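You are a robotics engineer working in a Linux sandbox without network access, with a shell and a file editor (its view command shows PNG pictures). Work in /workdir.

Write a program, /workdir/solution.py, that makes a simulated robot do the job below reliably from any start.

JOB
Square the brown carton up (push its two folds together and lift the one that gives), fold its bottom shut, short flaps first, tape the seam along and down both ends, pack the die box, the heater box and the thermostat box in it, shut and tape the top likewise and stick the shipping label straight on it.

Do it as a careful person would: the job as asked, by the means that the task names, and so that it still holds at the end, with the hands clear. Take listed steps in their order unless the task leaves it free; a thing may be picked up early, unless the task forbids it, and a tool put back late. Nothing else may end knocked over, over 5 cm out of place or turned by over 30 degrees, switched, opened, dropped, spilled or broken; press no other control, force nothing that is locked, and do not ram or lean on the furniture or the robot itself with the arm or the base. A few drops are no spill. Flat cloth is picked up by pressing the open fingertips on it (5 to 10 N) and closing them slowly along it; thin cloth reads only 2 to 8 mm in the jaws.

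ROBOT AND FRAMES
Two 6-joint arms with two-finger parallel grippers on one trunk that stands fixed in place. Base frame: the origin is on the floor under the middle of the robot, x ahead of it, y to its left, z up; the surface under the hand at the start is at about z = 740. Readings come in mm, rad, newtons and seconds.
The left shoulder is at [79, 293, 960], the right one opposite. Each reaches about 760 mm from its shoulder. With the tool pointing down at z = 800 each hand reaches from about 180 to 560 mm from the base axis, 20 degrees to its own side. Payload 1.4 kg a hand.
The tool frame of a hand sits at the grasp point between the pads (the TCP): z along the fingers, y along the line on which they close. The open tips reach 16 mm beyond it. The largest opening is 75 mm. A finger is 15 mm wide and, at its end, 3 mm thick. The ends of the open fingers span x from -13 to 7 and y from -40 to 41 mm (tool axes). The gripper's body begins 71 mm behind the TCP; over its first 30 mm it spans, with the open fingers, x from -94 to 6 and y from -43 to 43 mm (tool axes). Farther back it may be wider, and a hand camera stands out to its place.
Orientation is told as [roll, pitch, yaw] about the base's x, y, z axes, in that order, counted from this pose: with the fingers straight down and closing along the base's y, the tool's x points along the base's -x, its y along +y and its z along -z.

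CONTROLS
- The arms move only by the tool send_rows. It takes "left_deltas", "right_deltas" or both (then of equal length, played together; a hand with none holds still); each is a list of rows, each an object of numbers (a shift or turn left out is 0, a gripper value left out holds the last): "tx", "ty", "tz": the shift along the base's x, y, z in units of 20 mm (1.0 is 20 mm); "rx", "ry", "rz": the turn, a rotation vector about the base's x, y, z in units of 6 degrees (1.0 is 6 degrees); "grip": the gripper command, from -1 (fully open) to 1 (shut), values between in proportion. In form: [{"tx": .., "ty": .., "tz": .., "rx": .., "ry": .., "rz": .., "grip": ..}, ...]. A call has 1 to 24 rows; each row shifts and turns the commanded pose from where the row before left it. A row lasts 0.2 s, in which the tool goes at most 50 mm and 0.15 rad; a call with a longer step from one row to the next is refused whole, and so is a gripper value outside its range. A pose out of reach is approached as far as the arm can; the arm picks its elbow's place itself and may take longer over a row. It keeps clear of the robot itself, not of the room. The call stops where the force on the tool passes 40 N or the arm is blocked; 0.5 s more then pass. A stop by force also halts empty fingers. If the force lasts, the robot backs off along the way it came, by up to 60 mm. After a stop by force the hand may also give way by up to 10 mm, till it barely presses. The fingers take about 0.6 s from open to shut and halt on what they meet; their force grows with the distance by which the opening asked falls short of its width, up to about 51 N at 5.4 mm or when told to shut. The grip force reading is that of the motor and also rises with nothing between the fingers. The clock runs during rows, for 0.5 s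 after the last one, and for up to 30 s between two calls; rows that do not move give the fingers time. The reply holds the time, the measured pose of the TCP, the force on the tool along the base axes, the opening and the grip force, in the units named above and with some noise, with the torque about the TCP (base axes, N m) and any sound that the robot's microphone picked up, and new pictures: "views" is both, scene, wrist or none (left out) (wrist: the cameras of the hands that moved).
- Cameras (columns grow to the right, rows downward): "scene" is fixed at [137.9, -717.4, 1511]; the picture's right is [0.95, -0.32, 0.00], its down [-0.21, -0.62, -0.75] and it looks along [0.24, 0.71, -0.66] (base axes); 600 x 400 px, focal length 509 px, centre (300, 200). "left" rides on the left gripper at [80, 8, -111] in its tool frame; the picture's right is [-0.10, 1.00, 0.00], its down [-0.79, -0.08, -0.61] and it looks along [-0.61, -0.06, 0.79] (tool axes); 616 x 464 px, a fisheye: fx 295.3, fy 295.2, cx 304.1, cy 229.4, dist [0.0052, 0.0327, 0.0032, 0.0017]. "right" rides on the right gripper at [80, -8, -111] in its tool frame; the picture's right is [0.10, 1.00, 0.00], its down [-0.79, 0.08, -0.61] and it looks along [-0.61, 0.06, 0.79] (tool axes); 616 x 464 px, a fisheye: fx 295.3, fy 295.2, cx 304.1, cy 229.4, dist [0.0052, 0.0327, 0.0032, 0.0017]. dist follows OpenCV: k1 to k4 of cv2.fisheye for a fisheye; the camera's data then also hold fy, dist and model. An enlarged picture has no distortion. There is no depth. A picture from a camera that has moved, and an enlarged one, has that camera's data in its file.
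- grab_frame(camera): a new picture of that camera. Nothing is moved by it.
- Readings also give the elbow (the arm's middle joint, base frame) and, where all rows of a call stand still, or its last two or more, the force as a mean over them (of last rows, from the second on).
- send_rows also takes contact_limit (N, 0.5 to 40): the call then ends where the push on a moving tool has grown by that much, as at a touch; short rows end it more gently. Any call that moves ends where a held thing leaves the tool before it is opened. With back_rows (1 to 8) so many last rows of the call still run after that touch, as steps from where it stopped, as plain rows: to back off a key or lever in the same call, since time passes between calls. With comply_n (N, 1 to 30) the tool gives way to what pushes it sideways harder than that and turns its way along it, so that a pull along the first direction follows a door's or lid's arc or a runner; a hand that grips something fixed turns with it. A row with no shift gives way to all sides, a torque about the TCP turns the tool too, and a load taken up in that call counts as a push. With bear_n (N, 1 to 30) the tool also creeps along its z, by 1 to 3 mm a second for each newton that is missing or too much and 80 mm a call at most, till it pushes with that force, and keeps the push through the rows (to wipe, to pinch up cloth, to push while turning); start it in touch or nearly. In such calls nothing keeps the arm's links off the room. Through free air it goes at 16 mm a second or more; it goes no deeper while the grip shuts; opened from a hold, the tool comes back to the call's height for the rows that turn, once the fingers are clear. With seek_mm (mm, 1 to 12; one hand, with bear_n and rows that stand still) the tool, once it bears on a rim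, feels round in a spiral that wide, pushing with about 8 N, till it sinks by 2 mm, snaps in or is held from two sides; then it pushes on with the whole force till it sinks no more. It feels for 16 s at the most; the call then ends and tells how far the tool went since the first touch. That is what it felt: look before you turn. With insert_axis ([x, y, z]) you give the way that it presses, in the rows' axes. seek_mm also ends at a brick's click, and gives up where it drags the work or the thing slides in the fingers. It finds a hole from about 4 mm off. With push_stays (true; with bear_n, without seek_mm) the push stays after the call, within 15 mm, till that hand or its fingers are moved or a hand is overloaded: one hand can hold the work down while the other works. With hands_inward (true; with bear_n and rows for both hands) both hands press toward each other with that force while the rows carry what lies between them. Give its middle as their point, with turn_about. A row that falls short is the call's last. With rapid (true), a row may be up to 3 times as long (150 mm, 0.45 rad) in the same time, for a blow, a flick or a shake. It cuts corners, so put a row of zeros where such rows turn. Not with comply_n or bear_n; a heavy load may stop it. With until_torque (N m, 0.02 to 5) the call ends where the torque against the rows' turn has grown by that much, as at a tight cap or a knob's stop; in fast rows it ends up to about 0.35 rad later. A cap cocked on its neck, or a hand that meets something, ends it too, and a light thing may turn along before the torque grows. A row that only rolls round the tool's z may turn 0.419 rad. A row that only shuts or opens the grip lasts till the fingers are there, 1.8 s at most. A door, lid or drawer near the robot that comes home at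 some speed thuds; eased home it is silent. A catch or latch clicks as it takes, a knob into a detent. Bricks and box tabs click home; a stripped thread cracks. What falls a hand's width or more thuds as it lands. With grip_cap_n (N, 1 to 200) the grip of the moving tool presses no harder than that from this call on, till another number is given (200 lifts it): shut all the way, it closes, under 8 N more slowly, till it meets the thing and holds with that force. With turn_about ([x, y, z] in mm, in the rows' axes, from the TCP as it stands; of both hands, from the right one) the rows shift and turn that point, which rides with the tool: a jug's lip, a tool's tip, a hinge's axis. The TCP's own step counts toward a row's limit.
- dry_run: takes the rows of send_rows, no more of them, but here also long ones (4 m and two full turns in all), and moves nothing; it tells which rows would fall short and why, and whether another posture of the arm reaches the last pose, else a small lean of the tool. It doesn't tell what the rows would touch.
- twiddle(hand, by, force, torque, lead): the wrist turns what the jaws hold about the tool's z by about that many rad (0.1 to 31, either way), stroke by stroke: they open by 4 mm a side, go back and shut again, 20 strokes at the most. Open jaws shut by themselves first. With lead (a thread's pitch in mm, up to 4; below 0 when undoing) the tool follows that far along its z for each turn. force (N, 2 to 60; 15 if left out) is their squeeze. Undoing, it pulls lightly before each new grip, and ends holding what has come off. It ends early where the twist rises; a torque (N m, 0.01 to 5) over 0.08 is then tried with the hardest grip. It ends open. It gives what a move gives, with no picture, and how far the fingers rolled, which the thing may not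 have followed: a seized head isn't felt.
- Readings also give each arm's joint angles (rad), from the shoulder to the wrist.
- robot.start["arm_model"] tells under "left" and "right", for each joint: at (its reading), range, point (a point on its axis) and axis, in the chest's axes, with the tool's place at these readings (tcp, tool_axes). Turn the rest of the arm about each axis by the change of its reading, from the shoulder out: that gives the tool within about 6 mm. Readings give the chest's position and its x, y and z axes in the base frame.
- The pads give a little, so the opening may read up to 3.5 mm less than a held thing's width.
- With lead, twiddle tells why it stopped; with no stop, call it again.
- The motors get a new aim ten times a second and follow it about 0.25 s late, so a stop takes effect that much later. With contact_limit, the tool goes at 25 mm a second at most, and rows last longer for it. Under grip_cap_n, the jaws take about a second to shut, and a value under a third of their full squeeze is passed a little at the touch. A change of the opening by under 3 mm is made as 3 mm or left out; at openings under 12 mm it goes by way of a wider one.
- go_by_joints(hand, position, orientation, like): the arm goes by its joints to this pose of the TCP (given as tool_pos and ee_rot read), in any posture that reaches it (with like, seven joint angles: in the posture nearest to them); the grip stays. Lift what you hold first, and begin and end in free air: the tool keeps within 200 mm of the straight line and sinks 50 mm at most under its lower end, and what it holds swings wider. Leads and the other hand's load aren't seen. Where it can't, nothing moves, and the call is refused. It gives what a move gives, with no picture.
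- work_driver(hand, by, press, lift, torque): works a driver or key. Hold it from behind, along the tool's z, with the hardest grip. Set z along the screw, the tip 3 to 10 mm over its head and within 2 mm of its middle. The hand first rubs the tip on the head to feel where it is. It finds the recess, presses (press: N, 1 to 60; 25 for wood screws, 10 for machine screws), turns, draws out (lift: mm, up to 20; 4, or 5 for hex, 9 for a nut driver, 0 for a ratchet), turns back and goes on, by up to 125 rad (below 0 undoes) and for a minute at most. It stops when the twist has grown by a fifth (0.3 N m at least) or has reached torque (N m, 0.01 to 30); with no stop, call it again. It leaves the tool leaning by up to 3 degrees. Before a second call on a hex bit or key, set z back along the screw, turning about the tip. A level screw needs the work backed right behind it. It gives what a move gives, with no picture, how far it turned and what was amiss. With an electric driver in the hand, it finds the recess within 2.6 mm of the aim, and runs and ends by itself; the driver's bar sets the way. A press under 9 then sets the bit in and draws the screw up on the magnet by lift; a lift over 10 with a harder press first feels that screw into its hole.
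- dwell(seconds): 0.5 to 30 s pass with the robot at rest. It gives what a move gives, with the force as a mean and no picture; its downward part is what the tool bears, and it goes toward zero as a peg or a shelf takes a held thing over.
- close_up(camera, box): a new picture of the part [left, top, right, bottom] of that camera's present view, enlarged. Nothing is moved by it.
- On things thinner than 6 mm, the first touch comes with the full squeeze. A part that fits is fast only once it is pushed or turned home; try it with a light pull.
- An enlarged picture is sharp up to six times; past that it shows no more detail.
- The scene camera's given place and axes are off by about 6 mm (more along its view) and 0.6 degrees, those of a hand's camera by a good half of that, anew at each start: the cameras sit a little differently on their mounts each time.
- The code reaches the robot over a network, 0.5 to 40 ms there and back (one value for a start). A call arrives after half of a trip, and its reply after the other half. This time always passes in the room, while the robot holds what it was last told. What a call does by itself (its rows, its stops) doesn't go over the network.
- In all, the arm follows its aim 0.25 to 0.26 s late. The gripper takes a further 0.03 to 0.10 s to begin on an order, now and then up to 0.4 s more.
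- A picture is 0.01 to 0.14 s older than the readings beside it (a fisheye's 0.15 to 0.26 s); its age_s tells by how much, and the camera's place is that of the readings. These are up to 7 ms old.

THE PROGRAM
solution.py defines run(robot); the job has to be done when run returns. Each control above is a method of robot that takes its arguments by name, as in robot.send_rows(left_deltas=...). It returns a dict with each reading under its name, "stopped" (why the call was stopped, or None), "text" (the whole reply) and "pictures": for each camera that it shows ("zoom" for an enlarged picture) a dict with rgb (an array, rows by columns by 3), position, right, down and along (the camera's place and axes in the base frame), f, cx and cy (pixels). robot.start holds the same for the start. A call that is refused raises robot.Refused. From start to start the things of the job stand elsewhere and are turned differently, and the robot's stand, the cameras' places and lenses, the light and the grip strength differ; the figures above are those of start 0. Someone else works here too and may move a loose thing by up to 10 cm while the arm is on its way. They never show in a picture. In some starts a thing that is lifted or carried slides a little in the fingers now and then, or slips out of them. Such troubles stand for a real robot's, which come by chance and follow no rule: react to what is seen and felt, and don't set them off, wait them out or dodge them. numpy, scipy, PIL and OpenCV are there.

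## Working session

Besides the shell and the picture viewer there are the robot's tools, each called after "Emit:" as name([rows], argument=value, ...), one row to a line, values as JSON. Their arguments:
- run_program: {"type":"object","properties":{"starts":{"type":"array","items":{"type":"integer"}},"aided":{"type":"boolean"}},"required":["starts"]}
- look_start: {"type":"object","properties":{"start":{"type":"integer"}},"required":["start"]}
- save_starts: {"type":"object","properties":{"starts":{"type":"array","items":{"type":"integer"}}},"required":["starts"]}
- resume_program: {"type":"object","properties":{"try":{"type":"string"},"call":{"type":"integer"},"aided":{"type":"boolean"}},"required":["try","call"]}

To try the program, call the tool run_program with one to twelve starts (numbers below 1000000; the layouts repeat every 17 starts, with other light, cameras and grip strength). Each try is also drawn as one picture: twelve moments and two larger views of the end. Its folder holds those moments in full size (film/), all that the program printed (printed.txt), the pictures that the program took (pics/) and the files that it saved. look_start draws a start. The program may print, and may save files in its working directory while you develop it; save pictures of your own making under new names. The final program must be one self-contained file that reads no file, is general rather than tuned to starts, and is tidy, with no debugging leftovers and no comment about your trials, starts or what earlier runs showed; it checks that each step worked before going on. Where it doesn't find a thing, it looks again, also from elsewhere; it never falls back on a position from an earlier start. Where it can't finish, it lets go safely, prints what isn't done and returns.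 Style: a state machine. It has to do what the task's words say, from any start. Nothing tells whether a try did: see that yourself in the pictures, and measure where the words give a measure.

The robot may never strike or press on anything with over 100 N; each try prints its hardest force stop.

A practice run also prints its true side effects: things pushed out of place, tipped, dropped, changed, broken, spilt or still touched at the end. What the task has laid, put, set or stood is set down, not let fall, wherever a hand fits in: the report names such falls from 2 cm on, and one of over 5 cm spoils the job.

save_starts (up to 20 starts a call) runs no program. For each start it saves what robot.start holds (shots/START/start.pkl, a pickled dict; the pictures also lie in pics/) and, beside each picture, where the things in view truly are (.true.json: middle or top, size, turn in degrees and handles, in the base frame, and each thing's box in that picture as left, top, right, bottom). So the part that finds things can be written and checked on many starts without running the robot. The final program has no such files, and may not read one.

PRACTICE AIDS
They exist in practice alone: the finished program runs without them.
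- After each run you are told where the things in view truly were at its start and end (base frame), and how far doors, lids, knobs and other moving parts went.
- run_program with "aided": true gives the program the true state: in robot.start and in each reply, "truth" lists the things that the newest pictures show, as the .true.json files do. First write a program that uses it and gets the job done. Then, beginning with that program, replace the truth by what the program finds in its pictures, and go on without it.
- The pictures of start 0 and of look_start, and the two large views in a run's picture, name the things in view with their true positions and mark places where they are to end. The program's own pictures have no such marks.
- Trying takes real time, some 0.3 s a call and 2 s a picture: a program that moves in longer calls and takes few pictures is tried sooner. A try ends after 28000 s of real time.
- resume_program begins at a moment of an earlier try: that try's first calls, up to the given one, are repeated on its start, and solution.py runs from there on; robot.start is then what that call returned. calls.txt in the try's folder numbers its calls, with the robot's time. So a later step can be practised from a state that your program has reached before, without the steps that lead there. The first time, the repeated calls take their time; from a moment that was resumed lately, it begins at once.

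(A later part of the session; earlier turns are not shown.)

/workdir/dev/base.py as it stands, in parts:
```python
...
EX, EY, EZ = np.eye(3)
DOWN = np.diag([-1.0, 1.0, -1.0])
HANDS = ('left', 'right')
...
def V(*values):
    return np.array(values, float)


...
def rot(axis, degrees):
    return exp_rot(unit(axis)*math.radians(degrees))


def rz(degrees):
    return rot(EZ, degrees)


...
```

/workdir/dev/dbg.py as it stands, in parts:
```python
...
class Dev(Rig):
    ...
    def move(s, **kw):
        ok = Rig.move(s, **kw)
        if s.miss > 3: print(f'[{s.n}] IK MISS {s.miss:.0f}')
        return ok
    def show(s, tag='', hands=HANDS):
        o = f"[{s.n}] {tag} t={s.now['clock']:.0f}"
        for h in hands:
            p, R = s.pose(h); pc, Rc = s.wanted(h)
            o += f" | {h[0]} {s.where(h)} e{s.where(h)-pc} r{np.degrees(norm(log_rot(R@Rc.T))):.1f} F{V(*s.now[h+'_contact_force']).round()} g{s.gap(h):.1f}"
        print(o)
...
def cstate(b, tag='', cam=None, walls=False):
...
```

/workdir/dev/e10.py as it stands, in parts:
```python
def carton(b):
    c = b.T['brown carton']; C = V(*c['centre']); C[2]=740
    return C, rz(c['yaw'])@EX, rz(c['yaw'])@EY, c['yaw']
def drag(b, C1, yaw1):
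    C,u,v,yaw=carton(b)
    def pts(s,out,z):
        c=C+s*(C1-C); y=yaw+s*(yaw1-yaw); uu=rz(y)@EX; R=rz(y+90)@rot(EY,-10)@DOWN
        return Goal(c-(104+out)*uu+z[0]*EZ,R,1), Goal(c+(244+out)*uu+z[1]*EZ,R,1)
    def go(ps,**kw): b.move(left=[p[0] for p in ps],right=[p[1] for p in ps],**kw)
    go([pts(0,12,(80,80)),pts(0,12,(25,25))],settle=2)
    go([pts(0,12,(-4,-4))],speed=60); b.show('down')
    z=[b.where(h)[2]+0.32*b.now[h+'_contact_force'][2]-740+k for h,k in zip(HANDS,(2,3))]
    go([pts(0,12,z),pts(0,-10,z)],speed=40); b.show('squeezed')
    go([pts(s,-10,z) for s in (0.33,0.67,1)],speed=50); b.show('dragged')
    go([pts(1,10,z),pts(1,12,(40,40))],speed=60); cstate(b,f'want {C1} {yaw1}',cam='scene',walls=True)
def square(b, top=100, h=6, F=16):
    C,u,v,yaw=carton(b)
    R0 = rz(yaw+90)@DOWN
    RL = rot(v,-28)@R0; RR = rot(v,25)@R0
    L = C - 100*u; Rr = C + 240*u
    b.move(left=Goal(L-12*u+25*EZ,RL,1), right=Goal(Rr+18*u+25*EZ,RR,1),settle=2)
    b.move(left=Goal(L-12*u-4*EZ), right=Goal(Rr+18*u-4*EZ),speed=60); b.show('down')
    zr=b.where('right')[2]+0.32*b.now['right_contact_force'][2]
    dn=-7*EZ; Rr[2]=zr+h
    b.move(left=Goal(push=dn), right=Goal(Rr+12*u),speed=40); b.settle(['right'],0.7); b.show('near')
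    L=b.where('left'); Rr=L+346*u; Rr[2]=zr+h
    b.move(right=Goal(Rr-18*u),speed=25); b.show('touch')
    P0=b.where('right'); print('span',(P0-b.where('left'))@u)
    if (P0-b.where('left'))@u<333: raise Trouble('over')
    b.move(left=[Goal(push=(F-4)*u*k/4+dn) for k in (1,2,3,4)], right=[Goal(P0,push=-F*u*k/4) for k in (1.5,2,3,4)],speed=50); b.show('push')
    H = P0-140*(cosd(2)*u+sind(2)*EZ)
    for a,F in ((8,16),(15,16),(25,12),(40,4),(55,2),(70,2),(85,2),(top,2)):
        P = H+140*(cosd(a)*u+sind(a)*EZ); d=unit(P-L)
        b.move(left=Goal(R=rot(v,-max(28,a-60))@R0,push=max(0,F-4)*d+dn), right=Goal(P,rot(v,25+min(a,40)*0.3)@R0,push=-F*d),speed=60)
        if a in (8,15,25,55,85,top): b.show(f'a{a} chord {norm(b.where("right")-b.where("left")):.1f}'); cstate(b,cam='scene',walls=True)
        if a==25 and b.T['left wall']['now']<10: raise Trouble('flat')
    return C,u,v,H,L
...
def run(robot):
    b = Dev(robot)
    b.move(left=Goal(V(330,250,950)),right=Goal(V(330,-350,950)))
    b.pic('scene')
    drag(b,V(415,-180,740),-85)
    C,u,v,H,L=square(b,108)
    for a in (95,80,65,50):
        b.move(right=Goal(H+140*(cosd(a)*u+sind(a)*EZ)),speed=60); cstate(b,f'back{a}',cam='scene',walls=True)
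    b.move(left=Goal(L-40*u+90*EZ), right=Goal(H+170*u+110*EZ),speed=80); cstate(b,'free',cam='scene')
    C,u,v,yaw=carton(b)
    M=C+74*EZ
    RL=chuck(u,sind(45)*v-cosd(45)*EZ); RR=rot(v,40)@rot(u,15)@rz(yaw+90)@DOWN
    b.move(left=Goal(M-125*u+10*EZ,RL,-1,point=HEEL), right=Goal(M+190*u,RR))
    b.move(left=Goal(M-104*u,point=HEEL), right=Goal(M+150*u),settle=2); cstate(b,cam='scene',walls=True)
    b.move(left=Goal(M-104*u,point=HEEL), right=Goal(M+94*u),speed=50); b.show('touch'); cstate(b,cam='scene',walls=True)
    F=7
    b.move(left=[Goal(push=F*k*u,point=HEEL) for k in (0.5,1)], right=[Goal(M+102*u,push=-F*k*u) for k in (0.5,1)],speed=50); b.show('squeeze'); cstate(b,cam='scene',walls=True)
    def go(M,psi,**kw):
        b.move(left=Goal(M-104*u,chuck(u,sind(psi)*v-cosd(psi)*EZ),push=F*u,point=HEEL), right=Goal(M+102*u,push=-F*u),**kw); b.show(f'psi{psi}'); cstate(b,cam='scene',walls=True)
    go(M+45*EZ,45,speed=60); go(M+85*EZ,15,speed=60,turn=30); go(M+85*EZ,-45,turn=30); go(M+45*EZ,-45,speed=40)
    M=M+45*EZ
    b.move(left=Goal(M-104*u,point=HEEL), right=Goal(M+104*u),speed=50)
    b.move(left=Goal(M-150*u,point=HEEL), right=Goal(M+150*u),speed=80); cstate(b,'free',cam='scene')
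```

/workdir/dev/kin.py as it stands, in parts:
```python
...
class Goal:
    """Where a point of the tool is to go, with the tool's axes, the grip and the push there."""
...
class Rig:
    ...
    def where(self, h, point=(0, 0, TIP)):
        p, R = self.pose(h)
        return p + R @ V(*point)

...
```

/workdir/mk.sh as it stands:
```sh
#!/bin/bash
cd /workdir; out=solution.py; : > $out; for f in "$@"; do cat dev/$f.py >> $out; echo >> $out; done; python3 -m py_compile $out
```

Emit:
run_program(starts=[7], aided=true)

```text
start 7: the program ran to its end; ended at 92 s after 100 calls; force stops 0; side effects: sc carton is still touched; picture: runs/024_start7/film.png
truly, at the start (base frame, mm): brown carton middle [395.0, -84.0, 742.0], turned -103.0 degrees; die box middle [309.0, 111.0, 760.0], turned -2.0 degrees; brown carton inside top [351.0, -74.0, 813.0], turned -103.0 degrees; heater box middle [246.0, 216.0, 758.0], turned -96.0 degrees; thermostat box middle [367.0, 236.0, 759.0], turned -125.0 degrees; shipping label middle [493.0, 194.0, 815.0], turned -114.0 degrees; label feeder middle [517.0, 184.0, 777.0], turned -114.0 degrees; brown carton left bottom flap middle [321.0, -36.0, 748.0], turned to 0.0 degrees (shut 90.0, open 0.0); brown carton front bottom flap middle [310.0, -65.0, 742.0], turned to 0.0 degrees (shut 90.0, open 0.0); brown carton left wall middle [401.0, -55.0, 748.0], turned to 2.0 degrees (shut 90.0, open 0.0); brown carton back bottom flap middle [280.0, -201.0, 751.0], turned to 0.0 degrees (shut 90.0, open 0.0); brown carton back wall middle [364.0, -220.0, 751.0], turned to 178.0 degrees (shut 90.0, open 0.0); brown carton left top flap middle [482.0, -73.0, 748.0], turned to 0.0 degrees (shut 90.0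, open 0.0); brown carton front top flap middle [479.0, -103.0, 742.0], turned to 0.0 degrees (shut 90.0, open 0.0); brown carton back top flap middle [448.0, -239.0, 751.0], turned to 0.0 degrees (shut 90.0, open 0.0); leaflet middle [675.0, -159.0, 873.0], turned -77.0 degrees
truly, at the end (base frame, mm): brown carton middle [403.0, -76.0, 742.0], turned -101.0 degrees; die box middle [309.0, 111.0, 760.0], turned -2.0 degrees; brown carton inside top [359.0, -67.0, 813.0], turned -101.0 degrees; heater box middle [246.0, 216.0, 758.0], turned -96.0 degrees; thermostat box middle [367.0, 236.0, 759.0], turned -125.0 degrees; shipping label middle [493.0, 194.0, 815.0], turned -114.0 degrees; brown carton left wall middle [409.0, -46.0, 748.0], turned to 2.0 degrees (shut 90.0, open 0.0); brown carton right wall middle [371.0, -243.0, 744.0], turned to 2.0 degrees (shut 90.0, open 0.0); brown carton left bottom flap middle [328.0, -30.0, 748.0], turned to 0.0 degrees (shut 90.0, open 0.0); brown carton right bottom flap middle [290.0, -227.0, 744.0], turned to -0.0 degrees (shut 90.0, open 0.0); brown carton back wall middle [376.0, -213.0, 751.0], turned to 178.0 degrees (shut 90.0, open 0.0); brown carton left top flap middle [490.0, -62.0, 748.0], turned to 0.0 degrees (shut 90.0, open 0.0); brown carton front bottom flap middle [318.0, -59.0, 742.0], turned to 0.0 degrees (shut 90.0, open 0.0); brown carton back bottom flap middle [292.0, -197.0, 751.0], turned to 0.0 degrees (shut 90.0, open 0.0); brown carton front top flap middle [488.0, -92.0, 742.0], turned to 0.0 degrees (shut 90.0, open 0.0); brown carton back top flap middle [461.0, -230.0, 751.0], turned to 0.0 degrees (shut 90.0, open 0.0)
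truly, parts that move: brown carton left bottom flap turns from 90 (shut) to 0 (open) degrees: 0 at the start, 0 to 0 on the way, 0 at the end; brown carton front bottom flap turns from 90 (shut) to 0 (open) degrees: 0 at the start, 0 to 0 on the way, 0 at the end; brown carton left wall turns from 90 (shut) to 0 (open) degrees: 2 at the start, 2 to 12.4 on the way, 2 at the end; brown carton back bottom flap turns from 90 (shut) to 0 (open) degrees: 0 at the start, 0 to 0 on the way, 0 at the end; brown carton back wall turns from 90 (shut) to 0 (open) degrees: 178 at the start, 167.6 to 178 on the way, 178 at the end; brown carton left top flap turns from 90 (shut) to 0 (open) degrees: 0 at the start, 0 to 0 on the way, 0 at the end; brown carton front top flap turns from 90 (shut) to 0 (open) degrees: 0 at the start, 0 to 0 on the way, 0 at the end; brown carton back top flap turns from 90 (shut) to 0 (open) degrees: 0 at the start, 0 to 0 on the way, 0 at the end
[7] down t=8 | l [406.3  24.6 740.2] e[ 1.6 -0.   4.2] r0.3 F[-0. -0.  4.] g0.0 | r [ 322.6 -332.   739.3] e[ 0.2 -0.   3.3] r0.2 F[ 1. -2.  6.] g0.0
h 9 F 16 z_free 8.9 z_touch 6.6 z_push 7.6 left z -1.0 span 341.5 332.9 chord 330.8 F [-3.4, -15.4, 0.4] [16]  C[399.0, -77.0, 742.0] yaw-102.0 tilt0 kw=168 lw=12
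[19] after C[398.0, -77.0, 742.0] yaw-102.0 tilt0 kw=178 lw=2
h 7.5 F 16 z_free 7.2 z_touch 5.1 z_push 5.4 left z -1.2 span 341.3 333.0 chord 331.0 F [-2.7, -14.1, -0.7] [27]  C[400.0, -77.0, 742.0] yaw-101.0 tilt0 kw=168 lw=12
[30] after C[399.0, -77.0, 742.0] yaw-102.0 tilt0 kw=178 lw=2
h 6 F 16 z_free 6.1 z_touch 4.8 z_push 5.4 left z -1.0 span 341.1 332.9 chord 330.9 F [-3.7, -14.8, -0.2] [38]  C[401.0, -77.0, 742.0] yaw-101.0 tilt0 kw=169 lw=11
[41] after C[401.0, -77.0, 742.0] yaw-101.0 tilt0 kw=178 lw=2
h 4.5 F 16 z_free 4.0 z_touch 2.7 z_push 3.2 left z -1.2 span 340.1 332.9 chord 332.3 F [-3.9, -15.4, -0.7] [49]  C[403.0, -76.0, 748.0] yaw-100.0 tilt4 kw=178 lw=2
h 3 F 16 z_free 4.3 z_touch 2.7 z_push 3.6 left z -1.0 span 340.7 333.3 chord 332.7 F [-4.7, -16.0, -0.6] [59]  C[402.0, -76.0, 748.0] yaw-101.0 tilt4 kw=178 lw=2
h 1.5 F 16 z_free 1.8 z_touch 0.5 z_push 1.0 left z -0.9 span 340.6 332.9 chord 332.3 F [-3.3, -16.3, -0.5] [68]  C[404.0, -76.0, 748.0] yaw-100.0 tilt3 kw=178 lw=2
h 6 F 21 z_free 6.0 z_touch 4.9 z_push 5.9 left z -0.1 span 340.7 330.7 chord 328.2 F [-5.5, -19.2, 0.6] [78]  C[402.0, -76.0, 742.0] yaw-101.0 tilt0 kw=168 lw=12
[81] after C[404.0, -76.0, 742.0] yaw-100.0 tilt0 kw=178 lw=2
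h 4.5 F 21 z_free 4.5 z_touch 3.0 z_push 4.2 left z -0.6 span 339.7 330.3 chord 329.8 F [-4.8, -20.2, -1.0] [88]  C[403.0, -75.0, 749.0] yaw-101.0 tilt4 kw=178 lw=2
h 3 F 21 z_free 3.6 z_touch 2.0 z_push 3.9 left z -0.4 span 339.9 330.5 chord 330.0 F [-5.5, -19.4, -0.7] [98]  C[403.0, -75.0, 749.0] yaw-101.0 tilt4 kw=178 lw=2
[100]  t=92 | l [405.8  25.7 738.7] e[1.1 1.1 2.7] r1.3 F[ 1.  2. 11.] g0.0 | r [ 326.9 -317.6  743.7] e[ 1.  -0.3  0.5] r0.4 F[-1.  1.  1.] g0.0
```

```bash
cd /workdir
python3 - <<'E'
s=open('dev/e10.py').read()
i=s.index('def drag'); j=s.index('def square')
s=s[:i]+'''def drag(b, C1, yaw1):
    C,u,v,yaw=carton(b)
    def pts(s,out,z,F=0):
        c=C+s*(C1-C); y=yaw+s*(yaw1-yaw); uu=rz(y)@EX; R=rz(y+90)@DOWN; vv=rz(y)@EY
        return Goal(c-(104+out[0])*uu+z[0]*EZ,rot(vv,-10)@R,1,push=F*uu), Goal(c+(244+out[1])*uu+z[1]*EZ,rot(vv,10)@R,1,push=-F*uu)
    def go(ps,**kw): b.move(left=[p[0] for p in ps],right=[p[1] for p in ps],**kw)
    go([pts(0,(10,10),(80,80)),pts(0,(10,10),(25,25))],settle=2)
    go([pts(0,(10,10),(-4,-4))],speed=60); b.show('down')
    z=V(*[b.where(h)[2]-740 for h in HANDS])
    go([pts(0,(10,10),z),pts(0,(-10,-10),z)],speed=30); b.show('touch')
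    o=((C-104*u-b.where('left'))@u,(b.where('right')-C-244*u)@u); print(o)
    go([pts(0,o,z,3),pts(0,o,z,6)],speed=40); b.show('squeezed')
    go([pts(0,o,z+18,6)]+[pts(s,o,z+18,6) for s in (0.33,0.67,1)],speed=60); b.show('carried'); cstate(b,cam='scene',walls=True)
    go([pts(1,o,z+4,6),pts(1,o,z+4),pts(1,(10,10),z+6),pts(1,(12,12),(40,40))],speed=60); cstate(b,f'want {C1} {yaw1}',cam='scene',walls=True)
'''+s[j:]
s=s.replace("drag(b,V(415,-180,740),-85)","drag(b,V(385,-95,740),-82)").replace('h=6, F','h=8, F').replace("<333","<336")
open('dev/e10.py','w').write(s)
E
./mk.sh base kin cam dbg e10
```

```text
(no output)
```

Emit:
run_program(starts=[7], aided=true)

```text
start 7: the program ran to its end; ended at 62 s after 69 calls; force stops 0; side effects: none; picture: runs/025_start7/film.png
truly, at the start (base frame, mm): brown carton middle [395.0, -84.0, 742.0], turned -103.0 degrees; die box middle [309.0, 111.0, 760.0], turned -2.0 degrees; brown carton inside top [351.0, -74.0, 813.0], turned -103.0 degrees; heater box middle [246.0, 216.0, 758.0], turned -96.0 degrees; thermostat box middle [367.0, 236.0, 759.0], turned -125.0 degrees; shipping label middle [493.0, 194.0, 815.0], turned -114.0 degrees; label feeder middle [517.0, 184.0, 777.0], turned -114.0 degrees; brown carton left bottom flap middle [321.0, -36.0, 748.0], turned to 0.0 degrees (shut 90.0, open 0.0); brown carton front bottom flap middle [310.0, -65.0, 742.0], turned to 0.0 degrees (shut 90.0, open 0.0); brown carton left wall middle [401.0, -55.0, 748.0], turned to 2.0 degrees (shut 90.0, open 0.0); brown carton back bottom flap middle [280.0, -201.0, 751.0], turned to 0.0 degrees (shut 90.0, open 0.0); brown carton back wall middle [364.0, -220.0, 751.0], turned to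 178.0 degrees (shut 90.0, open 0.0); brown carton left top flap middle [482.0, -73.0, 748.0], turned to 0.0 degrees (shut 90.0, open 0.0); brown carton front top flap middle [479.0, -103.0, 742.0], turned to 0.0 degrees (shut 90.0, open 0.0); brown carton back top flap middle [448.0, -239.0, 751.0], turned to 0.0 degrees (shut 90.0, open 0.0); leaflet middle [675.0, -159.0, 873.0], turned -77.0 degrees
truly, at the end (base frame, mm): brown carton middle [363.0, -35.0, 742.0], turned -75.0 degrees; die box middle [306.0, 115.0, 760.0], turned 0.0 degrees; brown carton inside top [320.0, -46.0, 813.0], turned -75.0 degrees; heater box middle [246.0, 216.0, 758.0], turned -96.0 degrees; thermostat box middle [367.0, 236.0, 759.0], turned -125.0 degrees; shipping label middle [493.0, 194.0, 815.0], turned -114.0 degrees; brown carton left wall middle [350.0, 18.0, 797.0], turned to 48.6 degrees (shut 90.0, open 0.0); brown carton right wall middle [401.0, -178.0, 795.0], turned to 48.6 degrees (shut 90.0, open 0.0); brown carton left top flap middle [429.0, 39.0, 797.0], turned to 0.0 degrees (shut 90.0, open 0.0); brown carton back wall middle [387.0, -125.0, 851.0], turned to 131.4 degrees (shut 90.0, open 0.0); brown carton right bottom flap middle [321.0, -199.0, 795.0], turned to -0.0 degrees (shut 90.0, open 0.0); brown carton right top flap middle [480.0, -157.0, 795.0], turned to -0.0 degrees (shut 90.0, open 0.0); brown carton left bottom flap middle [270.0, -3.0, 797.0], turned to 0.0 degrees (shut 90.0, open 0.0); brown carton back bottom flap middle [303.0, -146.0, 850.0], turned to 0.1 degrees (shut 90.0, open 0.0); brown carton back top flap middle [470.0, -103.0, 851.0], turned to 0.0 degrees (shut 90.0, open 0.0); brown carton front top flap middle [447.0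, -13.0, 742.0], turned to 0.5 degrees (shut 90.0, open 0.0)
truly, parts that move: brown carton left bottom flap turns from 90 (shut) to 0 (open) degrees: 0 at the start, 0 to 0 on the way, 0 at the end; brown carton front bottom flap turns from 90 (shut) to 0 (open) degrees: 0 at the start, 0 to 0.1 on the way, 0.1 at the end; brown carton left wall turns from 90 (shut) to 0 (open) degrees: 2 at the start, 2 to 114.1 on the way, 48.6 at the end; brown carton back bottom flap turns from 90 (shut) to 0 (open) degrees: 0 at the start, 0 to 0.1 on the way, 0.1 at the end; brown carton back wall turns from 90 (shut) to 0 (open) degrees: 178 at the start, 65.9 to 178 on the way, 131.4 at the end; brown carton left top flap turns from 90 (shut) to 0 (open) degrees: 0 at the start, 0 to 0 on the way, 0 at the end; brown carton front top flap turns from 90 (shut) to 0 (open) degrees: 0 at the start, 0 to 0.5 on the way, 0.5 at the end; brown carton back top flap turns from 90 (shut) to 0 (open) degrees: 0 at the start, 0 to 0 on the way, 0 at the end
 l [369.9  17.2 738.3] e[-3.5  2.3  2.3] r0.9 F[-2.  2. 15.] g0.0 | r [ 418.1 -267.2  860.2] e[ 2.8 -7.4  0.8] r1.9 F[ 3. -4.  1.] g0.0
[33]  C[389.0, -84.0, 745.0] yaw-81.0 tilt2 kw=131 lw=49 rw=49
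[35] a85 chord 259.6 t=35 | l [369.8  17.1 738.3] e[-3.6  2.2  2.3] r0.9 F[-1.  1. 14.] g0.0 | r [ 407.7 -194.3  884.3] e[ 1.9 -1.9  0.1] r1.1 F[ 4. -2.  1.] g0.0
[36]  C[389.0, -84.0, 743.0] yaw-81.0 tilt0 kw=95 lw=85 rw=85
[37] a108 chord 199.8 t=36 | l [372.2  13.5 750.1] e[-1.3 -1.4 14.1] r3.2 F[-1.  2. 21.] g0.0 | r [ 397.3 -137.3  878.7] e[-0.8  0.2  0.8] r0.5 F[ 4. -0.  1.] g0.0
[38]  C[390.0, -86.0, 751.0] yaw-81.0 tilt4 kw=66 lw=114 rw=114
[40] back95 C[391.0, -87.0, 750.0] yaw-81.0 tilt5 kw=78 lw=102 rw=102
[42] back80 C[391.0, -87.0, 750.0] yaw-81.0 tilt5 kw=93 lw=87 rw=87
[44] back65 C[391.0, -87.0, 749.0] yaw-81.0 tilt4 kw=108 lw=72 rw=72
[46] back50 C[391.0, -87.0, 749.0] yaw-81.0 tilt4 kw=123 lw=57 rw=57
[48] free C[391.0, -86.0, 742.0] yaw-81.0 tilt0 kw=127 fb=0 lb=0 lt=0 lw=53 rb=0 rt=-0 rw=53
[54]  C[390.0, -72.0, 742.0] yaw-81.0 tilt0 kw=124 lw=56 rw=56
[55] touch t=52 | l [378.3  23.2 810.7] e[-0.1  2.3  1. ] r0.5 F[-1.  2. -0.] g74.6 | r [ 413.1 -191.8  812.5] e[  7.4 -12.9  -1.5] r2.8 F[ 3. -4. -0.] g0.0
[56]  C[394.0, -65.0, 742.0] yaw-80.0 tilt0 kw=109 lw=71 rw=71
[57] squeeze t=53 | l [373.6  18.  811.5] e[-4.8 -2.9  1.8] r1.7 F[-1.  5. -1.] g74.6 | r [ 409.  -185.1  816.6] e[2.1 1.6 2.6] r0.6 F[ 0. -4.  1.] g0.0
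[58]  C[388.0, -78.0, 742.0] yaw-78.0 tilt0 kw=95 lw=85 rw=85
[59] psi45 t=55 | l [370.9   4.6 872.8] e[ -7.5 -16.3  18.1] r5.7 F[-1.  2. -2.] g74.6 | r [ 400.3 -174.4  865.4] e[-6.7 12.3  6.4] r3.4 F[ 1. -2. -2.] g0.0
[60]  C[370.0, -49.0, 770.0] yaw-75.0 tilt16 kw=130 lw=50 rw=50
[61] psi15 t=56 | l [378.   -2.3 919.7] e[  2.3 -22.7  26.5] r8.1 F[-0. -1. -2.] g74.6 | r [ 396.4 -169.2  908.3] e[-10.5  17.5   9.3] r5.0 F[-0. -1. -2.] g0.0
[62]  C[358.0, -18.0, 753.0] yaw-76.0 tilt6 kw=124 lw=56 rw=56
[63] psi-45 t=59 | l [371.    6.7 901.7] e[  1.  -12.8   7. ] r4.6 F[-3.  1.  1.] g74.6 | r [ 395.1 -168.6  909.4] e[-11.9  18.2  10.4] r5.3 F[-1.  0. -1.] g0.0
[64]  C[363.0, -35.0, 742.0] yaw-75.0 tilt0 kw=131 lw=49
[65] psi-45 t=60 | l [372.6   4.9 868.1] e[  2.7 -14.6  13.4] r4.4 F[1. 0. 1.] g74.6 | r [ 391.8 -167.8  867.3] e[-15.2  18.9   8.3] r5.8 F[ 0. -0.  1.] g0.0
[66]  C[363.0, -35.0, 742.0] yaw-75.0 tilt0 kw=131 lw=49
[69] free C[363.0, -35.0, 742.0] yaw-75.0 tilt0 kb=0 kt=0 kw=131 ft=0 lb=0 lt=0 lw=49 rb=-0 rt=-0 rw=49
```

```bash
cd /workdir; head -28 runs/025_start7/printed.txt
```

```text
[7] down t=8 | l [419.   28.1 740.1] e[-1.6  1.   4.1] r0.1 F[0. 0. 6.] g0.0 | r [ 336.7 -330.4  738.7] e[-1.2  1.   2.7] r0.5 F[ 0. -1.  6.] g0.0
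[8] touch t=10 | l [417.4  11.7 743.3] e[1.3 4.1 3.2] r0.4 F[-4.  4.  0.] g0.0 | r [ 340.2 -319.4  739.4] e[-2.2 -7.4  0.6] r1.3 F[ 1. -3.  0.] g0.0
(np.float64(-5.736779998867393), np.float64(-2.2773866579771678))
[9] squeezed t=11 | l [416.2  10.3 741.5] e[-0.8 -1.5  1.4] r0.1 F[3. 4. 2.] g0.0 | r [ 339.4 -318.4  739.4] e[-1.3  1.2  0.7] r0.4 F[ 2. -5. -1.] g0.0
[10] carried t=14 | l [373.    0.5 753. ] e[ 1.6 -1.8 -5.2] r1.0 F[ 2.  2. -3.] g0.0 | r [ 419.7 -332.1  759.2] e[1.  2.3 2.4] r0.8 F[-2. -5.  0.] g0.0
[11]  C[388.0, -96.0, 755.0] yaw-82.0 tilt1 kw=178 lw=2
[13] want [385. -95. 740.] -82 C[389.0, -96.0, 742.0] yaw-82.0 tilt0 kw=178 lw=2
[18] down t=20 | l [370.5  16.3 740.2] e[-3.   1.3  4.2] r0.9 F[-0.  2.  6.] g0.0 | r [ 423.8 -352.   739.8] e[-1.1 -0.5  3.8] r0.7 F[ 1. -1.  6.] g0.0
[22] near t=24 | l [370.1  17.4 738.3] e[-3.3  2.5  2.3] r0.9 F[-2.  2. 14.] g0.0 | r [ 422.8 -345.9  749.6] e[-1.2 -0.4  0. ] r0.1 F[ 2. -2. -1.] g0.0
[23] touch t=26 | l [370.   17.5 738.3] e[-3.4  2.5  2.3] r0.9 F[-2.  2. 14.] g0.0 | r [ 423.6 -318.8  749.6] e[  7.9 -11.4   0. ] r2.4 F[ 4. -5. -0.] g0.0
span 340.46945353340357
[24] push t=27 | l [368.8  12.7 740.2] e[-4.6 -2.3  4.2] r0.9 F[-3. 12. 12.] g0.0 | r [ 422.4 -315.   750.1] e[-1.2  3.9  0.5] r0.7 F[ -1. -13.   1.] g0.0
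[25] a8 chord 331.3 t=28 | l [369.   12.5 740.4] e[-4.4 -2.4  4.4] r0.9 F[-4. 13. 13.] g0.0 | r [ 424.8 -313.1  764.7] e[1.4 4.4 0.5] r0.9 F[  2. -15.  -1.] g0.0
[26]  C[389.0, -82.0, 742.0] yaw-81.0 tilt0 kw=172 lw=8
[27] a15 chord 329.3 t=29 | l [369.1  12.5 740.4] e[-4.3 -2.4  4.4] r0.9 F[-2. 14. 12.] g0.0 | r [ 424.2 -309.2  784.1] e[1.3 5.  3.1] r0.9 F[  2. -14.   1.] g0.0
[28]  C[389.0, -82.0, 742.0] yaw-81.0 tilt0 kw=164 lw=16
[29] a25 chord 326.4 t=30 | l [368.9  13.6 740. ] e[-4.5 -1.4  4. ] r0.9 F[-2.  9. 10.] g0.0 | r [ 423.1 -301.   808.1] e[1.3 4.9 4.2] r0.6 F[  2. -10.   1.] g0.0
[30]  C[389.0, -83.0, 742.0] yaw-81.0 tilt0 kw=153 lw=27
[32] a55 chord 313.1 t=32 | l [369.9  17.2 738.3] e[-3.5  2.3  2.3] r0.9 F[-2.  2. 15.] g0.0 | r [ 418.1 -267.2  860.2] e[ 2.8 -7.4  0.8] r1.9 F[ 3. -4.  1.] g0.0
[33]  C[389.0, -84.0, 745.0] yaw-81.0 tilt2 kw=131 lw=49 rw=49
[35] a85 chord 259.6 t=35 | l [369.8  17.1 738.3] e[-3.6  2.2  2.3] r0.9 F[-1.  1. 14.] g0.0 | r [ 407.7 -194.3  884.3] e[ 1.9 -1.9  0.1] r1.1 F[ 4. -2.  1.] g0.0
[36]  C[389.0, -84.0, 743.0] yaw-81.0 tilt0 kw=95 lw=85 rw=85
[37] a108 chord 199.8 t=36 | l [372.2  13.5 750.1] e[-1.3 -1.4 14.1] r3.2 F[-1.  2. 21.] g0.0 | r [ 397.3 -137.3  878.7] e[-0.8  0.2  0.8] r0.5 F[ 4. -0.  1.] g0.0
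[38]  C[390.0, -86.0, 751.0] yaw-81.0 tilt4 kw=66 lw=114 rw=114
[40] back95 C[391.0, -87.0, 750.0] yaw-81.0 tilt5 kw=78 lw=102 rw=102
[42] back80 C[391.0, -87.0, 750.0] yaw-81.0 tilt5 kw=93 lw=87 rw=87
[44] back65 C[391.0, -87.0, 749.0] yaw-81.0 tilt4 kw=108 lw=72 rw=72
[46] back50 C[391.0, -87.0, 749.0] yaw-81.0 tilt4 kw=123 lw=57 rw=57
```

```bash
cd /workdir && ls && ls runs | tail -5 && ls runs/025*
```

```text
__pycache__
dev
mk.sh
pics
runs
shots
solution.py
start0
tools
021_start8
022_start8
023_start8
024_start7
025_start7
calls.txt
film
film.png
pics
printed.txt
solution.py
```

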